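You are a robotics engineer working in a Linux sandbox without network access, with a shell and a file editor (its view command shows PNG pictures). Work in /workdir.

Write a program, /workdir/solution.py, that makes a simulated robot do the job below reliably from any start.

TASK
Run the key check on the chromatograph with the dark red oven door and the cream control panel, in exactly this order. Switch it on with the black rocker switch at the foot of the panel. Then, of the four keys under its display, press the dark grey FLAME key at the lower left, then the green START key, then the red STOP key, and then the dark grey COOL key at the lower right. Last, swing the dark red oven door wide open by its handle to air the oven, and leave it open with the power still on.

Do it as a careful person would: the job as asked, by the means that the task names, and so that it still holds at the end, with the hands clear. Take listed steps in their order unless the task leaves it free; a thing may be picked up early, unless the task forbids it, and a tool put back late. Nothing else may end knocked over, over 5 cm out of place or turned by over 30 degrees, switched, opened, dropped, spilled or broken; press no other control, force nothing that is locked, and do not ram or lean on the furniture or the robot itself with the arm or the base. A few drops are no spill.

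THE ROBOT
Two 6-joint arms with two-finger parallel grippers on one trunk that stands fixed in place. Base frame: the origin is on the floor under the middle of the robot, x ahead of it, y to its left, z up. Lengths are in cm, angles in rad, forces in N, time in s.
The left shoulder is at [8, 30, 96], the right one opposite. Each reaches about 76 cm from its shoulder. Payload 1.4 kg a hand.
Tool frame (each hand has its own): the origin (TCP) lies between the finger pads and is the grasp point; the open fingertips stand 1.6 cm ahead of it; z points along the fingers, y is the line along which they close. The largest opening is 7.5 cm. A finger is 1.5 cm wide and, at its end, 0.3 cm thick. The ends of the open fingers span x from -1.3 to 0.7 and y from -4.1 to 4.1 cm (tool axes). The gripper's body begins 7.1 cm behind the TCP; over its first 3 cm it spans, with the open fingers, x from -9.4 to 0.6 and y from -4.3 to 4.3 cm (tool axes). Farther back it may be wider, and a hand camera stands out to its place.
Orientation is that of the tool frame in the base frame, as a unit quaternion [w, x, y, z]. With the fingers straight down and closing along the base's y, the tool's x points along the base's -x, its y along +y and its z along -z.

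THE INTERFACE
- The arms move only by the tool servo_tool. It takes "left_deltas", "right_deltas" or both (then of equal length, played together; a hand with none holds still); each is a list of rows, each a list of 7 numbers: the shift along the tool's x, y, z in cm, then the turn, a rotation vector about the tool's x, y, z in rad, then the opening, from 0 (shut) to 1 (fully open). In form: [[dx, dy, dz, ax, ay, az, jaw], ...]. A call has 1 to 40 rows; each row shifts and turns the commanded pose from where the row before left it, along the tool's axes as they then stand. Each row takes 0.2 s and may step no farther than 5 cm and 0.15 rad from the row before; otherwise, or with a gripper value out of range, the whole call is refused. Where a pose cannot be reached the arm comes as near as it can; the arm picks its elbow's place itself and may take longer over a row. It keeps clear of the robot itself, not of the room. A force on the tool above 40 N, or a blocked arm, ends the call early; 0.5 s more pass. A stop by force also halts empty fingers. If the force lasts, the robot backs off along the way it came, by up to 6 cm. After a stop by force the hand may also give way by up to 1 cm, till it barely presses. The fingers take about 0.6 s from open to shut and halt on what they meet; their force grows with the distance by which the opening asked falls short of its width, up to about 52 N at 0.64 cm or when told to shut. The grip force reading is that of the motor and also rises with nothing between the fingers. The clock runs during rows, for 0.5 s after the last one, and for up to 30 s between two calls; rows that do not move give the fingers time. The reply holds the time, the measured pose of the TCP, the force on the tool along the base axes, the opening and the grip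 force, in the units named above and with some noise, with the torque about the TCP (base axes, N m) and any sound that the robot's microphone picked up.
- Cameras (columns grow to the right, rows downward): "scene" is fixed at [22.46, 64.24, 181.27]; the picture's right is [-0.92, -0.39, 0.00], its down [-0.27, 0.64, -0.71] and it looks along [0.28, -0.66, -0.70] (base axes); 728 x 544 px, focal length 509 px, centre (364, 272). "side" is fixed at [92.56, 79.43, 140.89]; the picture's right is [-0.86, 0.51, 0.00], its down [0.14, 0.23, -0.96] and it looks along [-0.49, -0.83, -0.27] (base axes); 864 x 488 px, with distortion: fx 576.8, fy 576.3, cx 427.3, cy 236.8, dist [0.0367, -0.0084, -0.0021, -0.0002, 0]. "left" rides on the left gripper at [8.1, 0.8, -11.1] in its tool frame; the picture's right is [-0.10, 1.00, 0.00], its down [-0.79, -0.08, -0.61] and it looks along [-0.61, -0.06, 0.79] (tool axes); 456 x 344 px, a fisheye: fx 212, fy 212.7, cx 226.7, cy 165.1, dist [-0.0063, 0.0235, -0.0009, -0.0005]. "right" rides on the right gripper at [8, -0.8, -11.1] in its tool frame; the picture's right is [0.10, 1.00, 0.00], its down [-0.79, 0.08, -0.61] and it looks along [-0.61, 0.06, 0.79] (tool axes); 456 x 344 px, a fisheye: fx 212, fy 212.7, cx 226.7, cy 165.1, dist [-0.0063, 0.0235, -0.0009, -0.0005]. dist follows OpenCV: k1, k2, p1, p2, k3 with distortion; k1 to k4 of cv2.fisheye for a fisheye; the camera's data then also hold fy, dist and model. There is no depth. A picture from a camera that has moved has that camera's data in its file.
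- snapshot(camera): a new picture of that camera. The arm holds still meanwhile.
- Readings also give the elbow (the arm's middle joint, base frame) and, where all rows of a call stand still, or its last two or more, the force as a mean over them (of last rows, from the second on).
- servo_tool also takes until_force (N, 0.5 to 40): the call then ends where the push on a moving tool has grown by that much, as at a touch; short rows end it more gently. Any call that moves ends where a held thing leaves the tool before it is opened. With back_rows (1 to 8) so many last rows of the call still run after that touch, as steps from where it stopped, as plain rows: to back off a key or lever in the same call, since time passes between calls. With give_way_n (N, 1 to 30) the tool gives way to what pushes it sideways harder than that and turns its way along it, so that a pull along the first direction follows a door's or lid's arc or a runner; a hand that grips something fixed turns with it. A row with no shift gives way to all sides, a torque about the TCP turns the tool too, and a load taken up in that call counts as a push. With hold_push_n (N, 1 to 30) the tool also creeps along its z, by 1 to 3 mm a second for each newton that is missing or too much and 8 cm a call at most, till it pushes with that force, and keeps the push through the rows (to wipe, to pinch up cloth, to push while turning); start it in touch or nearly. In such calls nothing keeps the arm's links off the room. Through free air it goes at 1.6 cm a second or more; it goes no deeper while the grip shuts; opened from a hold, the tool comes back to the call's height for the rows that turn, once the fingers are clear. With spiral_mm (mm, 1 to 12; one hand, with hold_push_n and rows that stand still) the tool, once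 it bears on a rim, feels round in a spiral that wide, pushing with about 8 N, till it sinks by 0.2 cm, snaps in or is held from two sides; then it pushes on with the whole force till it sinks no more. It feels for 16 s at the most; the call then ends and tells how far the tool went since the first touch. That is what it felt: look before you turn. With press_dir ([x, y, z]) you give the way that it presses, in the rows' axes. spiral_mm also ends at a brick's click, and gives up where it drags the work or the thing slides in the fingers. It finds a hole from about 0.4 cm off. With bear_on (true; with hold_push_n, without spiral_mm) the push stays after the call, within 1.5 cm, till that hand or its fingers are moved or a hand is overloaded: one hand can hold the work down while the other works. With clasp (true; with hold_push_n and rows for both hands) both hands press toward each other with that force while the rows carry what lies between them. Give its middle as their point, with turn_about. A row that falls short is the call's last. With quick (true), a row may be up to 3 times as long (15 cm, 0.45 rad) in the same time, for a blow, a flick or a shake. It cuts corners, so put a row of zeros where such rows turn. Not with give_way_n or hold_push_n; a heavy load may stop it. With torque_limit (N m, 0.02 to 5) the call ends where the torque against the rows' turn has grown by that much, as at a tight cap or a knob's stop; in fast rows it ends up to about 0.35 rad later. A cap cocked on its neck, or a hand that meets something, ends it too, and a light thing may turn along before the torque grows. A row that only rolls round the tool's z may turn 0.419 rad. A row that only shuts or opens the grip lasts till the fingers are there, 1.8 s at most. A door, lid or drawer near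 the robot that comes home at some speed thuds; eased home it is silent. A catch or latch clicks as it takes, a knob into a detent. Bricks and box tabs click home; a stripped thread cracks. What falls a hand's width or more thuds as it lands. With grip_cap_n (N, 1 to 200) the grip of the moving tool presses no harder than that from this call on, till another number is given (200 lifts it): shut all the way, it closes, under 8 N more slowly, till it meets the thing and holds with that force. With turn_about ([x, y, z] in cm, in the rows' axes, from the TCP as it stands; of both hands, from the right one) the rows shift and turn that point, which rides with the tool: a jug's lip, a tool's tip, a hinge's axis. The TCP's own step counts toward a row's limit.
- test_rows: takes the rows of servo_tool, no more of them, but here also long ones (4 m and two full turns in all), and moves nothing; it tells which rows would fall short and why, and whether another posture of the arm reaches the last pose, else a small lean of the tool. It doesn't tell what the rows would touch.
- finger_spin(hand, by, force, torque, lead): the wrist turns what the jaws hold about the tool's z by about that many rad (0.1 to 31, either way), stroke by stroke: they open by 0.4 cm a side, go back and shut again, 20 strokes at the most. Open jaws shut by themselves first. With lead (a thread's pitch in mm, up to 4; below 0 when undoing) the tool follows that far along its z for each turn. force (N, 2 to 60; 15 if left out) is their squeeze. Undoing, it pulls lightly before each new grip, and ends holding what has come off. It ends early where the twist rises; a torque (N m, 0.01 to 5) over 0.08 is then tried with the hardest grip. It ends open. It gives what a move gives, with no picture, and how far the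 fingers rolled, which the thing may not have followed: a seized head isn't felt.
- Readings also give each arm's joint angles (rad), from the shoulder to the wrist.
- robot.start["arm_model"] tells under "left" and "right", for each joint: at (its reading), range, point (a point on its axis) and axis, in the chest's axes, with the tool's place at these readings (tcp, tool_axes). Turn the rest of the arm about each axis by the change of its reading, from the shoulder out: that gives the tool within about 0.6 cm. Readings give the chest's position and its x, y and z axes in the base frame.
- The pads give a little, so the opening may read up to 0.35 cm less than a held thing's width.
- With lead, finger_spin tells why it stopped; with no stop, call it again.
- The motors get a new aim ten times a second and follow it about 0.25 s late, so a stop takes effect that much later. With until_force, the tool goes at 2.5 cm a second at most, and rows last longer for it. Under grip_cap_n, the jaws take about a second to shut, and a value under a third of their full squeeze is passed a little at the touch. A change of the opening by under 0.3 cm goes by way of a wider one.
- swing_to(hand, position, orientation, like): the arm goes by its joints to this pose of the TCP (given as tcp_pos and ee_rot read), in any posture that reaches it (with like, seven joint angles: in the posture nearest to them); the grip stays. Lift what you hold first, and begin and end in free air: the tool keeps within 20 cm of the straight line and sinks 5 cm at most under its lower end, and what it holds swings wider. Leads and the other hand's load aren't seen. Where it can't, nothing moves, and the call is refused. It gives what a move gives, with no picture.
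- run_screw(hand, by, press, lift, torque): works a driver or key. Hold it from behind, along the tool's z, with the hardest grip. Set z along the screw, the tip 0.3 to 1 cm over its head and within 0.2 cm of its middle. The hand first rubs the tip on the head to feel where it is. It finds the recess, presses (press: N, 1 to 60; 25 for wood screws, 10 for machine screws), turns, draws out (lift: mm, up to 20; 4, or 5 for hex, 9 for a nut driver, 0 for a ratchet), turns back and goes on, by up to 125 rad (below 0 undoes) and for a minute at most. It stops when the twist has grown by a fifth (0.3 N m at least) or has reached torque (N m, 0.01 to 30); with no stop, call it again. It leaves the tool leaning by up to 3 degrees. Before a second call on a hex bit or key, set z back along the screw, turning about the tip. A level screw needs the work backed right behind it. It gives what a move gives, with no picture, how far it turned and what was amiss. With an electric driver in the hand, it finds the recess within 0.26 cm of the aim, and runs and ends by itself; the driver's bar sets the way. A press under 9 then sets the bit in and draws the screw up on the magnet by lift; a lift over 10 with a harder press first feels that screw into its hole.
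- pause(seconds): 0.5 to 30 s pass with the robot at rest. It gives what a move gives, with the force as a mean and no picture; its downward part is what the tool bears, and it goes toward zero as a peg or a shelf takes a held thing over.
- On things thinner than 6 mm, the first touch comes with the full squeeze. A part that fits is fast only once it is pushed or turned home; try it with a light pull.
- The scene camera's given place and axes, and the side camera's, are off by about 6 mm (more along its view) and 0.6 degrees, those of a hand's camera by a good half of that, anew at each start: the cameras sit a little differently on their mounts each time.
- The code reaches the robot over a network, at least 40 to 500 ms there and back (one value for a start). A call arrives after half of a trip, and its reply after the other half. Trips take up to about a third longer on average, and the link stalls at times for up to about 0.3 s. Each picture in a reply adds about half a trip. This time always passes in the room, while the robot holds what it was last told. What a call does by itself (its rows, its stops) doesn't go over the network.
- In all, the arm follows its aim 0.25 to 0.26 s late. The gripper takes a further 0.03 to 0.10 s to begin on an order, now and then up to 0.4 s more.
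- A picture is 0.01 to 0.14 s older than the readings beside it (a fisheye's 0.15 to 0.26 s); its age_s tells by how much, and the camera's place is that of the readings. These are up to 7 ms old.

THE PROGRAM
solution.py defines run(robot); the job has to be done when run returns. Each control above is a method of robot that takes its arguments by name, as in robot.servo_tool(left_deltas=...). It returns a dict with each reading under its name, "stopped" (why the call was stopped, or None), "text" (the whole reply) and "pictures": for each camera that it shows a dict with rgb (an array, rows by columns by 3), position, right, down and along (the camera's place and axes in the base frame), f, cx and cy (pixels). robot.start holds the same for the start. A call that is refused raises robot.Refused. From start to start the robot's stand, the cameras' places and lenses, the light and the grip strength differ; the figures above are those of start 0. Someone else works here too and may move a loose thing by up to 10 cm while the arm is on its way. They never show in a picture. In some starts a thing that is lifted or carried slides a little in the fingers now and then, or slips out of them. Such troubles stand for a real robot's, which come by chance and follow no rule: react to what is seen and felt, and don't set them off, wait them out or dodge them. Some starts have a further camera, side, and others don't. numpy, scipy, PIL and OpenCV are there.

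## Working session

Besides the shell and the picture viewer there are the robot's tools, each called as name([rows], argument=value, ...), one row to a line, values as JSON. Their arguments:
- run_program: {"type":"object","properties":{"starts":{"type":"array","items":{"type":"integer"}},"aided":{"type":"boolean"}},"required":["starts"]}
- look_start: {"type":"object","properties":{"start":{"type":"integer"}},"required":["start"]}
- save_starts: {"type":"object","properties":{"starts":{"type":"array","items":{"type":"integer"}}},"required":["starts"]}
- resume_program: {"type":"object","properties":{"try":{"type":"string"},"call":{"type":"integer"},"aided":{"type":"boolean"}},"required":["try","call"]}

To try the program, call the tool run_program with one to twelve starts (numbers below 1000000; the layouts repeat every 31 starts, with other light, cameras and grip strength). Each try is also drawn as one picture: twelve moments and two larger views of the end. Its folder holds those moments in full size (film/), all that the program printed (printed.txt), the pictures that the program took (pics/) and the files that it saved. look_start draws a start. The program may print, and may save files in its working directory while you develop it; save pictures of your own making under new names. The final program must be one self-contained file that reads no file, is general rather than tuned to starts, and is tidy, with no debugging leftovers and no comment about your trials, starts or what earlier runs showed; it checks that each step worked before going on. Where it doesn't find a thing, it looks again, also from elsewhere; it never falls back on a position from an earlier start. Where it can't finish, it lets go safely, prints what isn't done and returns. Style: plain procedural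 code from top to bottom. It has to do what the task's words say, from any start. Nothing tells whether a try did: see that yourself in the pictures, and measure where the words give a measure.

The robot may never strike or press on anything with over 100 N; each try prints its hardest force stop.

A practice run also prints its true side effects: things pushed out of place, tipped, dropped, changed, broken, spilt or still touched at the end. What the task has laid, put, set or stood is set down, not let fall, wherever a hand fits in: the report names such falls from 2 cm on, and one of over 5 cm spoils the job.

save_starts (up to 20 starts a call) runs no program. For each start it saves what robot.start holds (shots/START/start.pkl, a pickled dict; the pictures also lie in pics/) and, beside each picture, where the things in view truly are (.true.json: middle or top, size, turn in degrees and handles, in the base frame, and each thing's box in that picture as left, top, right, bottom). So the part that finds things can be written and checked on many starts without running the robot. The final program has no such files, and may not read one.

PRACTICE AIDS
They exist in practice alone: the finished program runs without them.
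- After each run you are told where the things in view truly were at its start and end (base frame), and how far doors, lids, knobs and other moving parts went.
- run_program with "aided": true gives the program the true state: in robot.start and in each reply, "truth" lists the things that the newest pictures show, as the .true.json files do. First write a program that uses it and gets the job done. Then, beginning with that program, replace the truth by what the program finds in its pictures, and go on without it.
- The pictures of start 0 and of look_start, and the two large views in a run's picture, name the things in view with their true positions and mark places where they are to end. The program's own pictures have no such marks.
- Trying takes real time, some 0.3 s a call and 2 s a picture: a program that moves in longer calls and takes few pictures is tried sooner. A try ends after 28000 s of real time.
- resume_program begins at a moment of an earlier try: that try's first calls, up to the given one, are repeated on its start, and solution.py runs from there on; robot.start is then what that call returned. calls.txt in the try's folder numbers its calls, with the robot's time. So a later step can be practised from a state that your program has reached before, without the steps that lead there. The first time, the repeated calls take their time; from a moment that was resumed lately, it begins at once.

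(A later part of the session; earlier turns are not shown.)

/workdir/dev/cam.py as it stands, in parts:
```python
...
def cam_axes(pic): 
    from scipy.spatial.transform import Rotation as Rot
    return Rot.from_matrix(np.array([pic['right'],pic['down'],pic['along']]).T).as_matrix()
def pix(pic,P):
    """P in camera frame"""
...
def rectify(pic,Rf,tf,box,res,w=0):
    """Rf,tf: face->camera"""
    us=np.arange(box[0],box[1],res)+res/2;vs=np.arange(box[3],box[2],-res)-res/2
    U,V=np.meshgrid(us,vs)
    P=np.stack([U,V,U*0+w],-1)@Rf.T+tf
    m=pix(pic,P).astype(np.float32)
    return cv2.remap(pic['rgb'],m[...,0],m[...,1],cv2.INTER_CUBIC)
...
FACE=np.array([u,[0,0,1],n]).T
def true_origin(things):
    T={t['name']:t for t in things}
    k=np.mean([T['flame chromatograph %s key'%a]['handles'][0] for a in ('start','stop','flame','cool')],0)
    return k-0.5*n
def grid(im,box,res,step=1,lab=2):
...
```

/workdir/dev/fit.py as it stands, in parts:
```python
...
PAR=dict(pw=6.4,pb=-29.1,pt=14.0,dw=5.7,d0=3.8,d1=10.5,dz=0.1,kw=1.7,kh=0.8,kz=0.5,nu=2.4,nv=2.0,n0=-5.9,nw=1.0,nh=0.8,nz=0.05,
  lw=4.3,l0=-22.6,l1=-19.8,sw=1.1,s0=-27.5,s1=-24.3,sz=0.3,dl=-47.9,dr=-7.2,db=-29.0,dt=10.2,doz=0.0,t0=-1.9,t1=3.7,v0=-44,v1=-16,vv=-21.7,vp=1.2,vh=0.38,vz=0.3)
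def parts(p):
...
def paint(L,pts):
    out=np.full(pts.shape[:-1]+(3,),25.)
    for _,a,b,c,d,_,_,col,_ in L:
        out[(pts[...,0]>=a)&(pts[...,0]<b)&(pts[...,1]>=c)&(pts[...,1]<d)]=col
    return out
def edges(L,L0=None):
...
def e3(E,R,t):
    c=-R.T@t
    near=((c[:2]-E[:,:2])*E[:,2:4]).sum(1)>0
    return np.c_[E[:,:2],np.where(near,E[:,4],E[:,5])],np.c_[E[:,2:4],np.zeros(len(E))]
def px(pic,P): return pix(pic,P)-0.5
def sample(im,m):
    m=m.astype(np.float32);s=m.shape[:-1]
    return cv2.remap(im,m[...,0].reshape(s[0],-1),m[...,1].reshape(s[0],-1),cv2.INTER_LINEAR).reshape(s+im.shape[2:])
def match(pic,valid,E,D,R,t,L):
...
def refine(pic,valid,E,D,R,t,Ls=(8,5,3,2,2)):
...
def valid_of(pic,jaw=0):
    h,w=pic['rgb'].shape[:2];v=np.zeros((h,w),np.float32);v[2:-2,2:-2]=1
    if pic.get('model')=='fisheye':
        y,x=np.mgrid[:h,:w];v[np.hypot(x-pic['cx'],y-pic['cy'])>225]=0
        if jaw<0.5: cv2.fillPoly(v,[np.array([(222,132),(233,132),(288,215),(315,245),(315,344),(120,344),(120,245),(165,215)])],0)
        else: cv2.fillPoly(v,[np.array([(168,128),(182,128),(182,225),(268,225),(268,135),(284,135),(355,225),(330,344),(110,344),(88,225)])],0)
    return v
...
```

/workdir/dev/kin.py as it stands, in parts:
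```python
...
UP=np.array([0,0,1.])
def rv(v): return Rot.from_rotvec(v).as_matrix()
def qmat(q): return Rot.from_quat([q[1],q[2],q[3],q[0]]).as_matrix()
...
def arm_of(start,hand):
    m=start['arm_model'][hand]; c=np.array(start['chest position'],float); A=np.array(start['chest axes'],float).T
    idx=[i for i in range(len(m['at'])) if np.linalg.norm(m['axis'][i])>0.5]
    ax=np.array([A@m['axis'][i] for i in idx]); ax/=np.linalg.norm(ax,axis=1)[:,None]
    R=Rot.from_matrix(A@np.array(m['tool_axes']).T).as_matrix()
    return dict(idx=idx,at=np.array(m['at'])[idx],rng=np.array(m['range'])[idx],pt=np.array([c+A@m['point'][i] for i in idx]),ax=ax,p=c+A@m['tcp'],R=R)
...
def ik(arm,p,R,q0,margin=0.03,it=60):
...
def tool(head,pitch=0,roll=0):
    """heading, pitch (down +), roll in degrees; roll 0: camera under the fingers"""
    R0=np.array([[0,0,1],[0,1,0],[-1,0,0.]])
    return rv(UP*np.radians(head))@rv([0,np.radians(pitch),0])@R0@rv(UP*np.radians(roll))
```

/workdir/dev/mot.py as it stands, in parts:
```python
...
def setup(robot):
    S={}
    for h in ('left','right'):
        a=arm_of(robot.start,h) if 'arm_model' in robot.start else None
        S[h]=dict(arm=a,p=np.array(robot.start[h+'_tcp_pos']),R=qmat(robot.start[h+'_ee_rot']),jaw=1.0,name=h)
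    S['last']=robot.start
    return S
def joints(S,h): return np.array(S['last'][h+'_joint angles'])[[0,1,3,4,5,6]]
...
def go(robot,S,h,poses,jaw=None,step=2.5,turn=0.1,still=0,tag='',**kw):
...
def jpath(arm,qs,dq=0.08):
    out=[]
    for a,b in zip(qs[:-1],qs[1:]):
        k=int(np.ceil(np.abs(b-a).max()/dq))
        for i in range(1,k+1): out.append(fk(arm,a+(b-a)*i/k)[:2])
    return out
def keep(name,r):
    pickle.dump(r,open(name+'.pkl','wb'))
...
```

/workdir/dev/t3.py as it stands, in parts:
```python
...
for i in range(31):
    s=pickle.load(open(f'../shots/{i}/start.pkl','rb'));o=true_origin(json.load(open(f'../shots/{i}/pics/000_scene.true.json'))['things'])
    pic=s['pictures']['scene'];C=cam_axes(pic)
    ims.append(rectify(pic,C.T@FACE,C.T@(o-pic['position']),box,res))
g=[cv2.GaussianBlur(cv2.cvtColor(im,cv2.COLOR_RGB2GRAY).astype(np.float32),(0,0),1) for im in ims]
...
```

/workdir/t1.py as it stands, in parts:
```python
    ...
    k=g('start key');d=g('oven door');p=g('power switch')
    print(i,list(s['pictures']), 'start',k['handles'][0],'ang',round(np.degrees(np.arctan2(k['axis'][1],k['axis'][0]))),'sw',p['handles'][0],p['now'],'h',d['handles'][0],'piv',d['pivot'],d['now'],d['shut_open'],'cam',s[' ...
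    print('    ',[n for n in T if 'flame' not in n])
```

View /tmp/a.png

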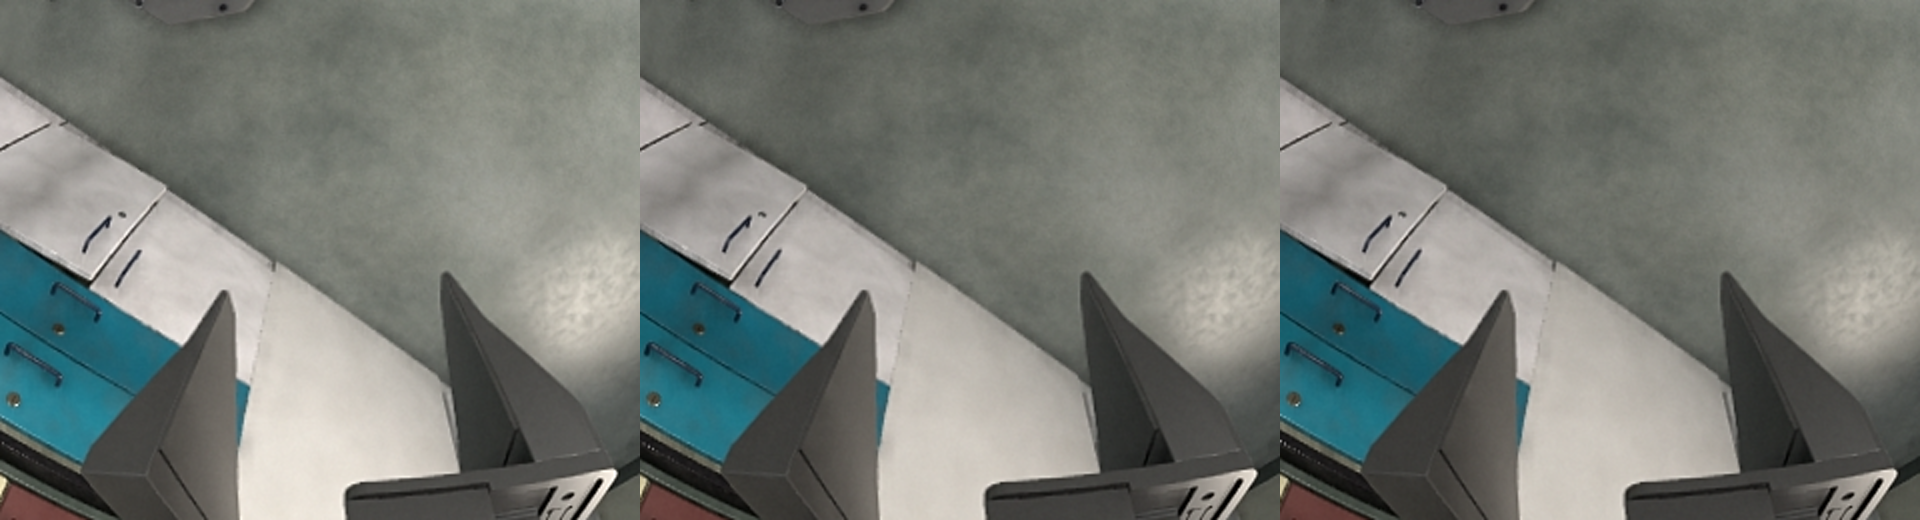

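```bash
cd /workdir/dev; python3 - <<'E'
import pickle
for k in (4,9):
    r=pickle.load(open(f'../runs/005_start8/a{k}.pkl','rb'))
    print([l for l in r['text'].split('\n') if not l.startswith(('left_','right_','chest'))]); print([k for k in r if not k.startswith(('left_','right_','chest'))])
E
cat ../runs/005_start8/calls.txt | head -14 | cut -c1-200
cat >> fit.py <<'E'
def slopes(im,v=None):
    a=cv2.GaussianBlur(np.log(im.astype(np.float32)+25),(0,0),1.2)
    g=np.dstack([cv2.Sobel(a,-1,1,0),cv2.Sobel(a,-1,0,1)])
    g/=np.sqrt((g*g).sum(2,keepdims=True)+0.5)
    return g if v is None else g*cv2.erode(v,np.ones((7,7)))[...,None]
def shift(pic,valid,L,R,t,reach=6,res=0.2,box=(-30,8,-32,15),turns=(-6,-3,0,3,6)):
    big=(box[0]-reach,box[1]+reach,box[2]-reach,box[3]+reach)
    def mesh(b): return np.stack(np.meshgrid(np.arange(b[0],b[1]-1e-6,res)+res/2,np.arange(b[2],b[3]-1e-6,res)+res/2),-1)
    tem=cv2.GaussianBlur(slopes(paint(L,mesh(big))),(0,0),1.0)
    g=mesh(box);best=(-1,)
    c=-R.T@t;c[2]=0
    for a in turns:
        R1=R@rv(UP*np.radians(a));t1=t+R@c-R1@c
        P=np.dstack([g,g[...,0]*0])@R1.T+t1;m=px(pic,P)
        v=(sample(valid,m)>0.99).astype(np.float32)
        im=slopes(sample(pic['rgb'].astype(np.float32),m),v)
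        sc=sum(cv2.matchTemplate(tem[...,k:k+3].copy(),im[...,k:k+3].copy(),cv2.TM_CCORR) for k in (0,3))
        sc/=np.sqrt((cv2.matchTemplate((tem*tem).sum(2),v,cv2.TM_CCORR)+1)*(im*im).sum())
        j,i=np.unravel_index(sc.argmax(),sc.shape)
        if sc.max()>best[0]: best=(float(sc.max()),R1,t1-R1@np.array([i*res-reach,j*res-reach,0]))
    return best
E
cat > t5.py <<'E'
from fit import *
import pickle,glob
np.set_printoptions(precision=2,suppress=True,linewidth=170)
L=parts(PAR);E,D,nm=edges(L)
views=[]
for d,off in (('004_start0',[0,0,0]),('005_start8',[7.07,0,0]),('005_start4',[0,7.07,0])):
  O=np.array([60.0,-21.9,120.2])+off
  for f in sorted(glob.glob(f'../runs/{d}/a?.pkl')):
    r=pickle.load(open(f,'rb'))
    if r.get('hand')=='left': continue
    pic=r['snap']['pictures']['right'];C=cam_axes(pic)
    v=valid_of(pic,r['right_gripper_width']/7.5)
    R,t=C.T@FACE,C.T@(O-pic['position'])
    sc,R,t=shift(pic,v,L,R,t)
    R,t,a,b,m=refine(pic,v,E,D,R,t,(10,8,5,3,2,2))
    Ct=FACE@R.T;pt=O-Ct@t
    print(f[8:],round(sc,2),a,b,round(m,2),'rot err',np.degrees(Rot.from_matrix(Ct@C.T).as_rotvec()),'tcp err',pt+Ct@C.T@(np.array(r['right_tcp_pos'])-pic['position'])-r['right_tcp_pos'])
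    views.append((pic,v,R,t))
pickle.dump(views,open('views.pkl','wb'))
E
time python3 t5.py
```

```text
['time_s: 15.9', 'right hand out of reach, approached as far as the arm can: row 7 (row 7: the arm is stretched; short by 0.6 cm and 0.052 rad)', "right joints allow a turn about the tool's z of: [1.571, 0.0]"]
['stopped', 'text', 'time_s', 'right hand out of reach, approached as far as the arm can', "right joints allow a turn about the tool's z of", 'truth', 'pictures', 'snap', 'hand']
['time_s: 32.3', 'left hand out of reach, approached as far as the arm can: row 4 (row 4: joint 4 at its end (1 is at the shoulder); short by 2.5 cm and 0.0 rad)', "left joints allow a turn about the tool's z of: [2.094, -2.094]"]
['stopped', 'text', 'time_s', 'left hand out of reach, approached as far as the arm can', "left joints allow a turn about the tool's z of", 'truth', 'pictures', 'snap', 'hand']
1 6.1 s servo_tool
2 6.4 s snapshot
3 8.7 s servo_tool
4 8.9 s snapshot
5 10.8 s servo_tool
6 11.1 s snapshot
7 13.4 s servo_tool
8 13.7 s snapshot
9 15.9 s servo_tool
10 16.2 s snapshot
11 19.1 s servo_tool
12 19.3 s snapshot
13 21.2 s servo_tool
14 21.4 s snapshot
004_start0/a0.pkl 0.47 236 319 0.34 rot err [ 0.1  -0.61 -0.65] tcp err [-0.68  0.47  0.06]
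004_start0/a2.pkl 0.4 215 284 0.35 rot err [-0.08 -0.77 -0.34] tcp err [-0.69  0.6  -0.  ]
004_start0/a3.pkl 0.31 196 257 0.31 rot err [ 0.37 -0.37 -0.36] tcp err [-0.81  0.58  0.04]
004_start0/a4.pkl 0.33 115 206 0.36 rot err [-1.69 -1.82  0.6 ] tcp err [1.96 0.23 1.56]
004_start0/a5.pkl 0.46 123 241 0.29 rot err [-0.47 -1.53 -0.48] tcp err [0.24 0.09 0.27]
004_start0/a6.pkl 0.37 162 228 0.25 rot err [ 0.57 -0.02 -0.16] tcp err [-0.79  0.35  0.12]
004_start0/a7.pkl 0.35 232 340 0.31 rot err [0.61 0.49 0.24] tcp err [-0.82  0.16  0.18]
005_start8/a0.pkl 0.44 251 316 0.38 rot err [ 2.89 -4.37 -1.24] tcp err [-1.89 -0.14  1.86]
005_start8/a1.pkl 0.39 140 205 0.37 rot err [ 2.66 -4.37 -1.25] tcp err [-2.02  0.04  2.08]
005_start8/a2.pkl 0.33 191 263 0.35 rot err [ 2.03 -4.48 -0.8 ] tcp err [-1.89 -0.04  2.2 ]
005_start8/a3.pkl 0.34 160 227 0.42 rot err [ 1.9  -4.7  -1.41] tcp err [-2.1   0.22  2.53]
005_start8/a4.pkl 0.23 106 316 0.74 rot err [8.79 0.64 0.61] tcp err [ 0.54 -0.89  7.61]
005_start8/a5.pkl 0.37 144 264 0.25 rot err [ 1.97 -4.94 -0.81] tcp err [-0.64 -0.02  2.21]
005_start8/a6.pkl 0.26 158 253 0.22 rot err [ 2.49 -4.2  -0.89] tcp err [-1.78  0.32  2.29]
005_start8/a7.pkl 0.38 297 376 0.3 rot err [ 3.19 -3.55 -0.77] tcp err [-1.43 -0.06  2.6 ]
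005_start8/a8.pkl 0.22 126 302 0.59 rot err [ 1.99 -7.17 -1.46] tcp err [ 0.12 -0.63  4.12]
005_start4/a0.pkl 0.5 283 344 0.36 rot err [-0.58 -0.57 -0.3 ] tcp err [-0.27  0.71 -0.36]
005_start4/a1.pkl 0.44 176 249 0.35 rot err [-0.53 -0.18 -0.13] tcp err [-0.33  0.83 -0.42]
005_start4/a2.pkl 0.35 212 284 0.31 rot err [-0.66 -0.33 -0.18] tcp err [-0.39  0.91 -0.44]
005_start4/a3.pkl 0.44 194 264 0.38 rot err [-0.11  0.55  1.06] tcp err [-0.57  0.42 -0.39]
005_start4/a4.pkl 0.5 220 287 0.32 rot err [-0.34 -0.04 -0.73] tcp err [-0.46  0.69 -0.08]
005_start4/a5.pkl 0.57 171 245 0.22 rot err [ 0.4   0.55 -0.33] tcp err [-0.5   0.66  0.04]
005_start4/a6.pkl 0.43 117 210 0.3 rot err [-0.48 -1.03 -0.28] tcp err [0.51 0.68 0.09]
005_start4/a7.pkl 0.5 251 366 0.25 rot err [ 0.16  0.6  -0.21] tcp err [-0.51  0.54 -0.16]
005_start4/a8.pkl 0.34 240 337 0.25 rot err [0.31 0.63 0.03] tcp err [-0.6   0.74 -0.46]
real	0m9.913s
user	0m8.869s
sys	0m0.548s
```

```bash
cd /workdir/dev; cat > t6.py <<'E'
from fit import *
import pickle,glob,json
from scipy.sparse import lil_matrix
np.set_printoptions(precision=2,suppress=True,linewidth=170)
V=pickle.load(open('views.pkl','rb'))
V=[list(v) for i,v in enumerate(V) if i not in (3,4,11,12,15,22)]
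nh=len(V)
L0=parts(PAR);E,D,nm=edges(L0)
for i in range(0,31,2):
    s=pickle.load(open(f'../shots/{i}/start.pkl','rb'));o=true_origin(json.load(open(f'../shots/{i}/pics/000_scene.true.json'))['things'])
    for c in ('scene','side'):
        pic=s['pictures'][c];C=cam_axes(pic);v=valid_of(pic)
        sc,R,t=shift(pic,v,L0,C.T@FACE,C.T@(o-pic['position']),turns=(0,),res=0.3)
        R,t,a,b,m=refine(pic,v,E,D,R,t,(4,3,2,2))
        if a>0.6*b: V.append([pic,v,R,t])
print(len(V),nh)
P=dict(PAR);keys=[k for k in P if k not in('nu','nv')]
for it in range(5):
    E,D,nm=edges(parts(P),L0);M=[]
    for v in V:
        v[2],v[3],a,b,m=refine(v[0],v[1],E,D,v[2],v[3],(3,2))
        M.append(match(v[0],v[1],E,D,v[2],v[3],5 if it<2 and v[0].get('model')=='fisheye' else 2))
    def res(x):
        p=dict(P);p.update(zip(keys,x));E=edges(parts(p),L0)[0];out=[(x[:len(keys)]-[PAR[k] for k in keys])*0.5]
        for i,(v,(ok,good,q,nr,_)) in enumerate(zip(V,M)):
            y=x[len(keys)+6*i:][:6];R=rv(y[:3]/20)@v[2];t=v[3]+y[3:]
            out.append(((px(v[0],e3(E,v[2],v[3])[0][good]@R.T+t)-q[good])*nr[good]).sum(1))
        return np.concatenate(out)
    x=np.r_[[P[k] for k in keys],np.zeros(6*len(V))]
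    idx=np.r_[np.full(len(keys),-1),np.concatenate([np.full(m[1].sum(),i) for i,m in enumerate(M)])]
    for _ in range(4):
        r=res(x);J=np.zeros((len(r),len(x)))
        for j in range(len(keys)):
            d=x.copy();d[j]+=1e-3;J[:,j]=(res(d)-r)/1e-3
        for j in range(6):
            d=x.copy();d[len(keys)+j::6]+=1e-3;g=(res(d)-r)/1e-3
            k=np.nonzero(idx>=0)[0];J[k,len(keys)+6*idx[k]+j]=g[k]
        w=1/(1+(r/0.5)**2);x-=np.linalg.solve(J.T@(J*w[:,None])+1e-3*np.eye(len(x)),J.T@(w*r))
    P.update(zip(keys,map(float,x)))
    for i,v in enumerate(V): y=x[len(keys)+6*i:][:6];v[2]=rv(y[:3]/20)@v[2];v[3]=v[3]+y[3:]
    print(it,np.median(abs(r[(idx>=0)&(idx<nh)])),np.median(abs(r[idx>=nh])),len(r))
print({k:round(v,2) for k,v in P.items()})
pickle.dump((P,V),open('ba.pkl','wb'))
box=(-14,8,-32,15);res_=0.05
ims=[grid(rectify(V[i][0],V[i][2],V[i][3],box,res_)[...,::-1],box,res_) for i in (0,4,9,14)]
cv2.imwrite('/tmp/a.png',np.hstack(ims))
E
time python3 t6.py
```

```text
51 19
0 0.29115512056570764 0.16586702118620705 21114
1 0.30330148305520754 0.15279058687952726 21362
2 0.2533211689979793 0.1530028183060702 21324
3 0.25318267629596114 0.15160592473473855 21324
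4 0.25556233427604913 0.14998704109367478 21305
{'pw': 6.42, 'pb': -29.26, 'pt': 13.88, 'dw': 5.74, 'd0': 3.61, 'd1': 10.35, 'dz': -0.09, 'kw': 1.67, 'kh': 0.77, 'kz': 0.5, 'nu': 2.4, 'nv': 2.0, 'n0': -5.98, 'nw': 0.99, 'nh': 0.73, 'nz': -0.11, 'lw': 4.21, 'l0': -22.7, 'l1': -19.88, 'sw': 1.04, 's0': -27.26, 's1': -24.2, 'sz': 0.33, 'dl': -47.56, 'dr': -8.38, 'db': -29.47, 'dt': 9.75, 'doz': 0.03, 't0': -1.99, 't1': 3.52, 'v0': -43.65, 'v1': -15.72, 'vv': -21.74, 'vp': 1.16, 'vh': 0.33, 'vz': 0.34}
real	0m28.613s
user	0m29.344s
sys	0m2.135s
```

View /tmp/a.png

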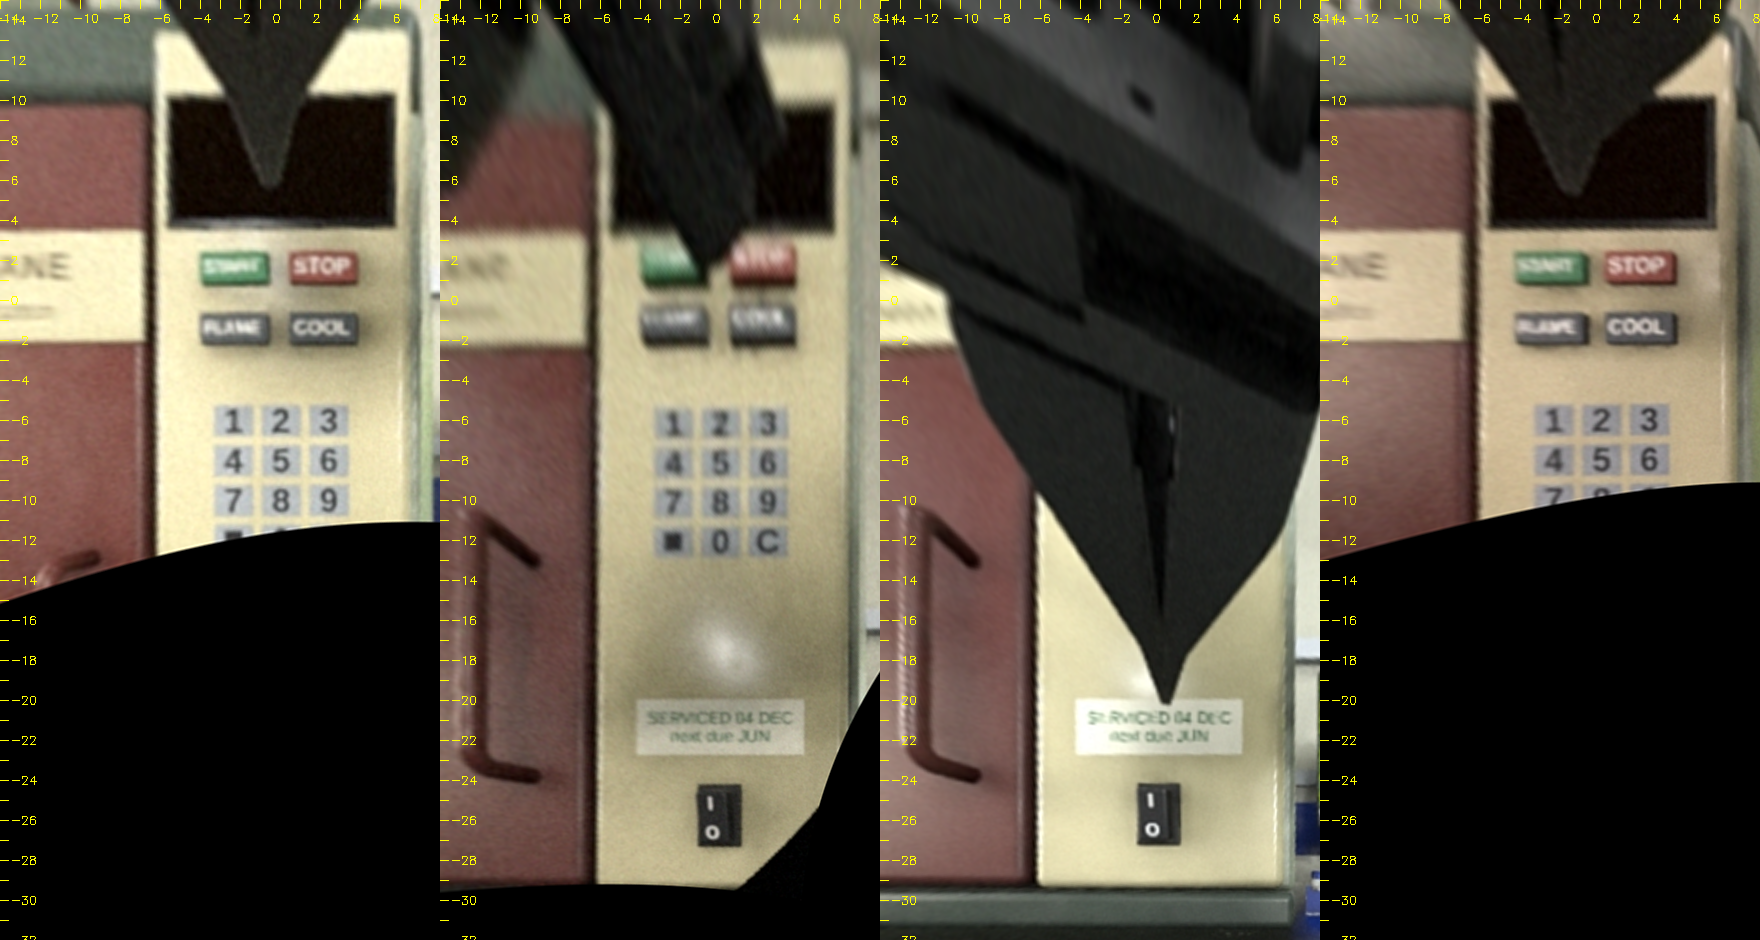

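```bash
cd /workdir/dev; cat > t7.py <<'E'
from fit import *
from kin import *
import pickle
np.set_printoptions(precision=2,suppress=True,linewidth=170)
ims=[]
for i in range(0,24):
    s=pickle.load(open(f'../shots/{i}/start.pkl','rb'));h='left'
    pic=s['pictures'][h];C=cam_axes(pic);R=qmat(s[h+'_ee_rot']);p=np.array(s[h+'_tcp_pos'])
    if i<5: print(R.T@(pic['position']-p),(R.T@C).T.ravel(),pic['f'],pic['cx'],pic['cy'],pic['rgb'].shape)
    im=cv2.resize(pic['rgb'][115:175,150:310,::-1],None,fx=3,fy=3,interpolation=cv2.INTER_CUBIC)
    for x in (0.7,0,-1.3):
      for y in (-3.9,3.9):
        q=(pix(pic,C.T@(p+R@[x,y,1.6]-pic['position']))-[150,115])*3
        cv2.circle(im,(int(q[0]),int(q[1])),2,(255,0,255),-1)
    ims.append(im)
cv2.imwrite('/tmp/a.png',np.vstack([np.hstack(ims[k:k+4]) for k in range(0,24,4)]))
s=pickle.load(open('../shots/0/start.pkl','rb'));L=arm_of(s,'left');Rr=arm_of(s,'right')
R=tool(-50,15);p=np.array([38,8,104.]);print(ik(L,p,R,np.array([0.4,0.3,1.5,-0.3,1.5,0])))
p2=p+R@[1.5,0,6];print(p2)
for ro in (0,90,-90):print(ik(Rr,p2,tool(40,0,ro),np.array([0.4,0.3,1.5,-0.3,1.5,0])))
E
python3 t7.py
cat > e3.py <<'E'
def run(robot):
    S=setup(robot);s=robot.start;c=[0]
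    def shot(r,h='right'):
        keep('a%d'%c[0],dict(r,snap=robot.snapshot(camera=h),hand=h));c[0]+=1
    R=tool(-50,15);p=np.array([38,8,104.]);p2=p+R@[1.5,0,6]
    arm=S['right']['arm'];R2=tool(40,0)
    q1,e=ik(arm,p2+R2[:,2]*2,R2,np.array([0.4,0.3,1.5,-0.3,1.5,0]))
    q0=joints(S,'right');qa=q0.copy();qa[1]=-0.1;qa[2]=1.8;qa[0]=0.3
    go(robot,S,'right',jpath(arm,[q0,qa,q1]),jaw=0,step=4,turn=0.14,still=2)
    arm=S['left']['arm'];q1,e=ik(arm,p,R,np.array([0.4,0.3,1.5,-0.3,1.5,0]))
    r=go(robot,S,'left',jpath(arm,[joints(S,'left'),q1*[0,1,1,1,1,1],q1]),step=4,turn=0.14,still=2);shot(r,'left')
    r=go(robot,S,'right',[(p2+R2[:,2]*2,tool(40,0,-90))],still=2,turn=0.14);shot(r,'left')
    r=go(robot,S,'right',[(p2+R2[:,2]*2,tool(40,0,90))],still=2,turn=0.14);shot(r,'left')
E
cat kin.py mot.py e3.py > ../solution.py
```

```text
[  8.02   0.82 -11.05] [-0.1   1.   -0.   -0.79 -0.08 -0.61 -0.61 -0.06  0.79] 212.0 226.7 165.1 (344, 456, 3)
[  8.03   0.78 -11.09] [-0.1   1.   -0.   -0.79 -0.08 -0.61 -0.61 -0.06  0.79] 212.0 226.7 165.1 (344, 456, 3)
[  8.    0.8 -11.1] [-0.1   1.    0.   -0.79 -0.08 -0.61 -0.61 -0.06  0.79] 212.0 226.7 165.1 (344, 456, 3)
[  8.05   0.76 -11.09] [-0.1   1.    0.   -0.79 -0.08 -0.61 -0.61 -0.06  0.79] 212.0 226.7 165.1 (344, 456, 3)
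[  8.05   0.81 -11.07] [-0.1   1.    0.   -0.79 -0.08 -0.61 -0.61 -0.06  0.79] 212.0 226.7 165.1 (344, 456, 3)
(array([ 0.44, -0.34,  2.4 , -0.2 ,  1.15, -0.12]), np.float64(0.0019415613089139492))
[ 41.48   3.86 101.  ]
(array([ 0.79,  0.16,  2.38, -0.96,  1.67, -0.  ]), np.float64(7.430073895470703e-05))
(array([ 0.66,  0.3 ,  2.44, -1.17,  1.53,  1.57]), np.float64(0.00035649466549239877))
(array([ 0.93,  0.33,  2.4 , -1.16,  1.8 , -1.57]), np.float64(0.00011862146162484308))
```

View /tmp/a.png

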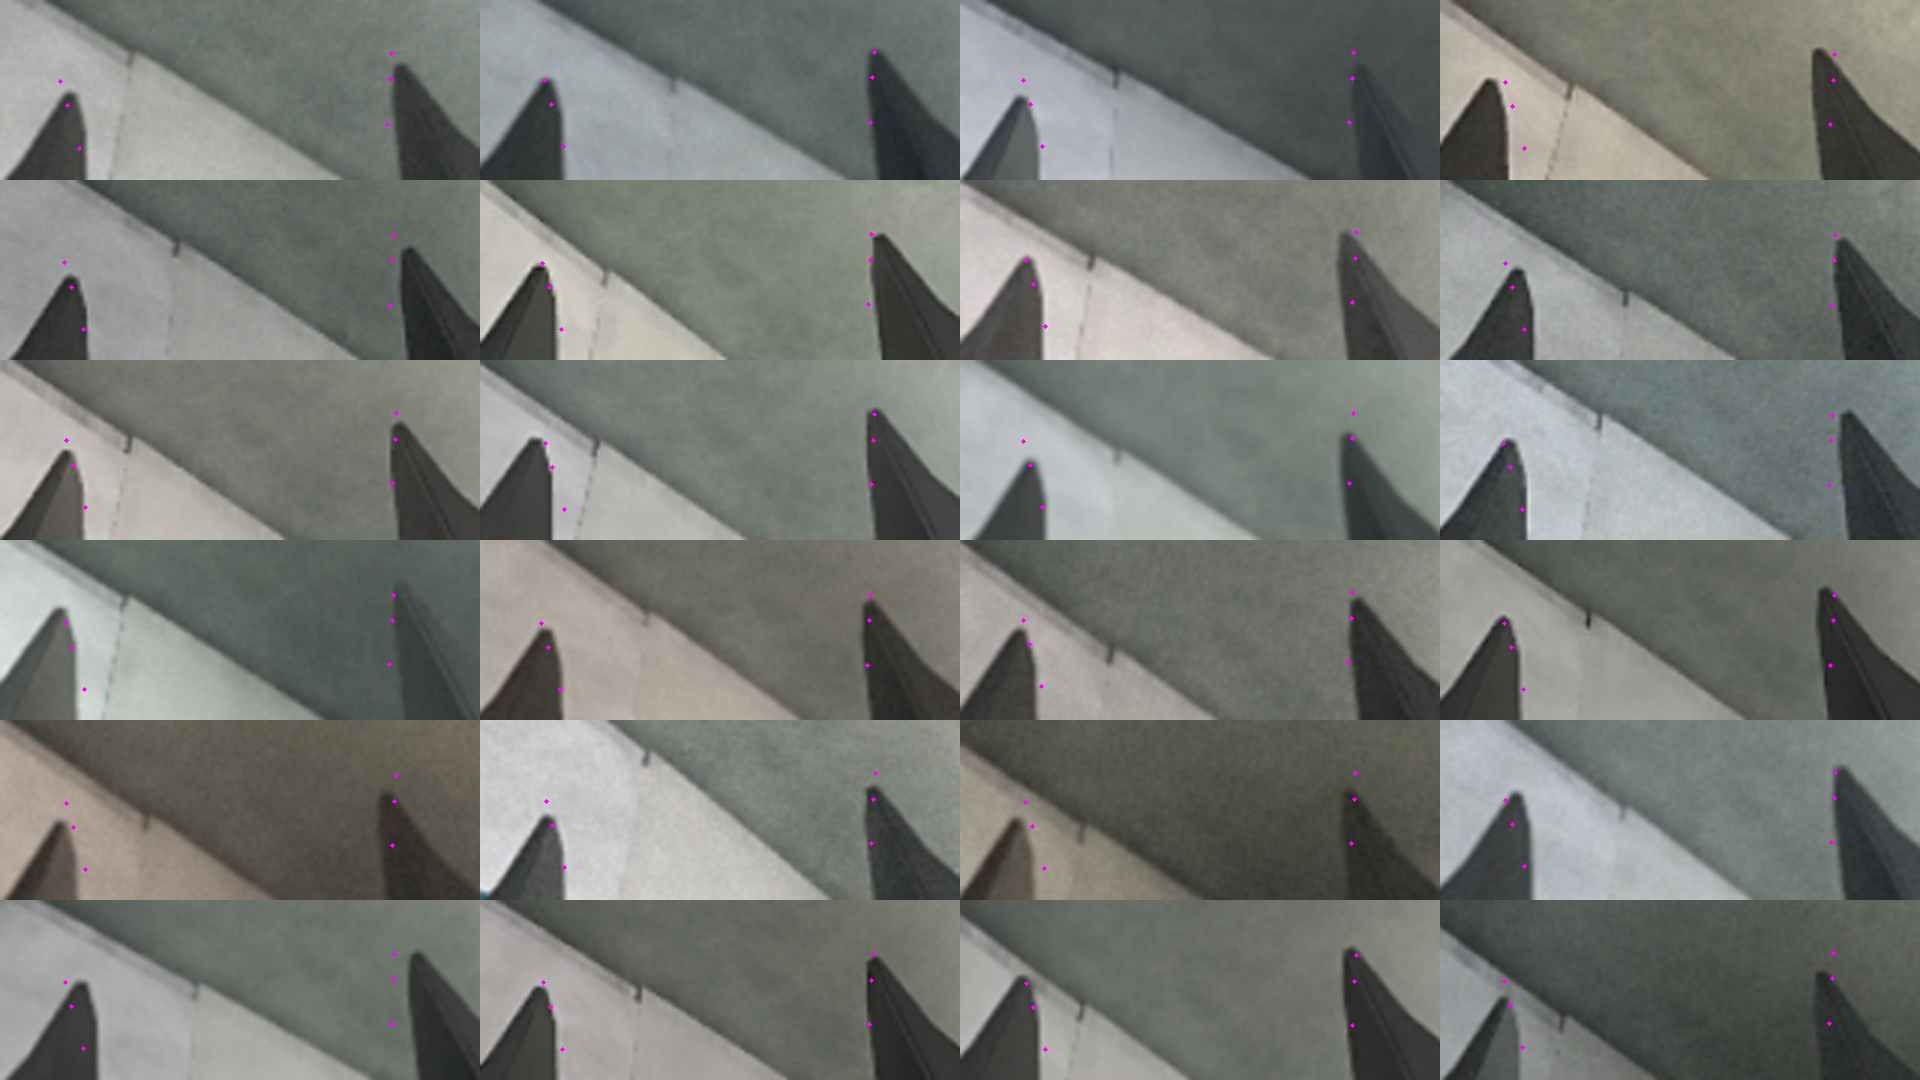

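run_program(starts=[0], aided=true)

```text
start 0: the program ran to its end; ended at 23 s after 7 calls; force stops 0; side effects: none; picture: runs/006_start0/film.png
truly, at the start (base frame, cm): flame chromatograph power switch middle [59.7, -21.6, 94.2], turned to -0.0 degrees (shut 0.0, open 20.0); flame chromatograph flame key middle [61.4, -20.2, 118.7], slid to -0.0 (shut 0.0, open 0.2); flame chromatograph start key middle [61.4, -20.2, 121.7], slid to -0.0 (shut 0.0, open 0.2); flame chromatograph stop key middle [58.2, -23.3, 121.7], slid to -0.0 (shut 0.0, open 0.2); flame chromatograph cool key middle [58.2, -23.3, 118.7], slid to -0.0 (shut 0.0, open 0.2); flame chromatograph oven door middle [80.6, -3.8, 110.6], turned to 0.0 degrees (shut 0.0, open 105.0); autosampler vial middle [59.9, -41.4, 89.7], turned -135.0 degrees; autosampler vial middle [59.7, -44.5, 89.7], turned -135.0 degrees; vial rack middle [62.9, -43.1, 88.5], turned -138.0 degrees; autosampler vial middle [64.5, -43.2, 89.7], turned -135.0 degrees; autosampler vial middle [62.7, -47.8, 89.7], turned -135.0 degrees; autosampler vial middle [64.3, -46.3, 89.7], turned -135.0 degrees; bench paper middle [64.8, -47.6, 87.5], its own corners [[62.6, -36.1, 87.5], [53.7, -44.2, 87.6], [67.1, -59.0, 87.5], [76.0, -51.0, 87.5]], 100% lying open; autosampler vial middle [67.6, -43.4, 89.7], turned -135.0 degrees; spares upper drawer middle [72.8, -31.9, 73.4], slid to 0.0 (shut 0.0, open 36.0)
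truly, at the end (base frame, cm): flame chromatograph power switch middle [59.7, -21.6, 94.2], turned to -0.0 degrees (shut 0.0, open 20.0); flame chromatograph flame key middle [61.4, -20.2, 118.7], slid to -0.0 (shut 0.0, open 0.2); flame chromatograph start key middle [61.4, -20.2, 121.7], slid to -0.0 (shut 0.0, open 0.2); flame chromatograph stop key middle [58.2, -23.3, 121.7], slid to -0.0 (shut 0.0, open 0.2); flame chromatograph cool key middle [58.2, -23.3, 118.7], slid to -0.0 (shut 0.0, open 0.2); flame chromatograph oven door middle [80.6, -3.8, 110.6], turned to 0.0 degrees (shut 0.0, open 105.0)
truly, parts that move: flame chromatograph power switch turns from 0 (shut) to 20 (open) degrees: -0 at the start, -0 to -0 on the way, -0 at the end; flame chromatograph flame key slides from 0 (shut) to 2 (open) mm: -0 at the start, -0 to -0 on the way, -0 at the end; flame chromatograph start key slides from 0 (shut) to 2 (open) mm: -0 at the start, -0 to -0 on the way, -0 at the end; flame chromatograph stop key slides from 0 (shut) to 2 (open) mm: -0 at the start, -0 to -0 on the way, -0 at the end; flame chromatograph cool key slides from 0 (shut) to 2 (open) mm: -0 at the start, -0 to -0 on the way, -0 at the end; flame chromatograph oven door turns from 0 (shut) to 105 (open) degrees: 0 at the start, 0 to 0 on the way, 0 at the end; spares upper drawer slides from 0 (shut) to 360 (open) mm: 0 at the start, 0 to 0 on the way, 0 at the end
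 right t 7.7 cmd [ 43.01   5.14 101.  ] err [ 0.14 -0.1   0.65] [ 0.44 -0.27  0.02] F [-0.4, -0.3, 2.1] q [ 0.78  0.21  2.29 -0.93  1.66  0.  ] stop None []
 left t 13.1 cmd [ 38.   8. 104.] err [0.02 0.07 0.01] [-0.12  0.11  0.11] F [0.3, -0.3, 1.8] q [ 0.44 -0.34  2.4  -0.2   1.15 -0.12] stop None []
 right t 16.8 cmd [ 43.01   5.14 101.  ] err [ 1.19 -1.81  5.48] [ 9.77 -5.18 -3.99] F [-0.1, -8.8, 8.7] q [ 0.89  0.34  2.29 -1.24  1.83 -1.54] stop None []
 right t 22.6 cmd [ 43.01   5.14 101.  ] err [0.   0.18 0.45] [-0.02 -0.62  0.24] F [-0.3, 0.7, 2.1] q [ 0.66  0.35  2.34 -1.13  1.53  1.57] stop None []
```

```bash
cd /workdir/dev; d=$(ls -d ../runs/*start0 | tail -1); python3 - $d <<'E'
import sys,pickle
from fit import *
from kin import *
ims=[]
for k,(a,b) in enumerate([((0,0,1),(-1,0,0)),((0,0,1),(0,1,0)),((0,0,1),(0,-1,0))]):
    r=pickle.load(open(sys.argv[1]+f'/a{k}.pkl','rb'));pic=r['snap']['pictures']['left'];C=cam_axes(pic)
    R=qmat(r['right_ee_rot']);p=np.array(r['right_tcp_pos'])
    F=np.array([a,b,np.cross(a,b)],float).T
    box=(-12,4,-8,10)
    ims.append(grid(rectify(pic,C.T@R@F,C.T@(p-pic['position']),box,0.025)[...,::-1],box,0.025,lab=1))
cv2.imwrite('/tmp/a.png',np.hstack(ims))
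E
```

```text
(no output)
```

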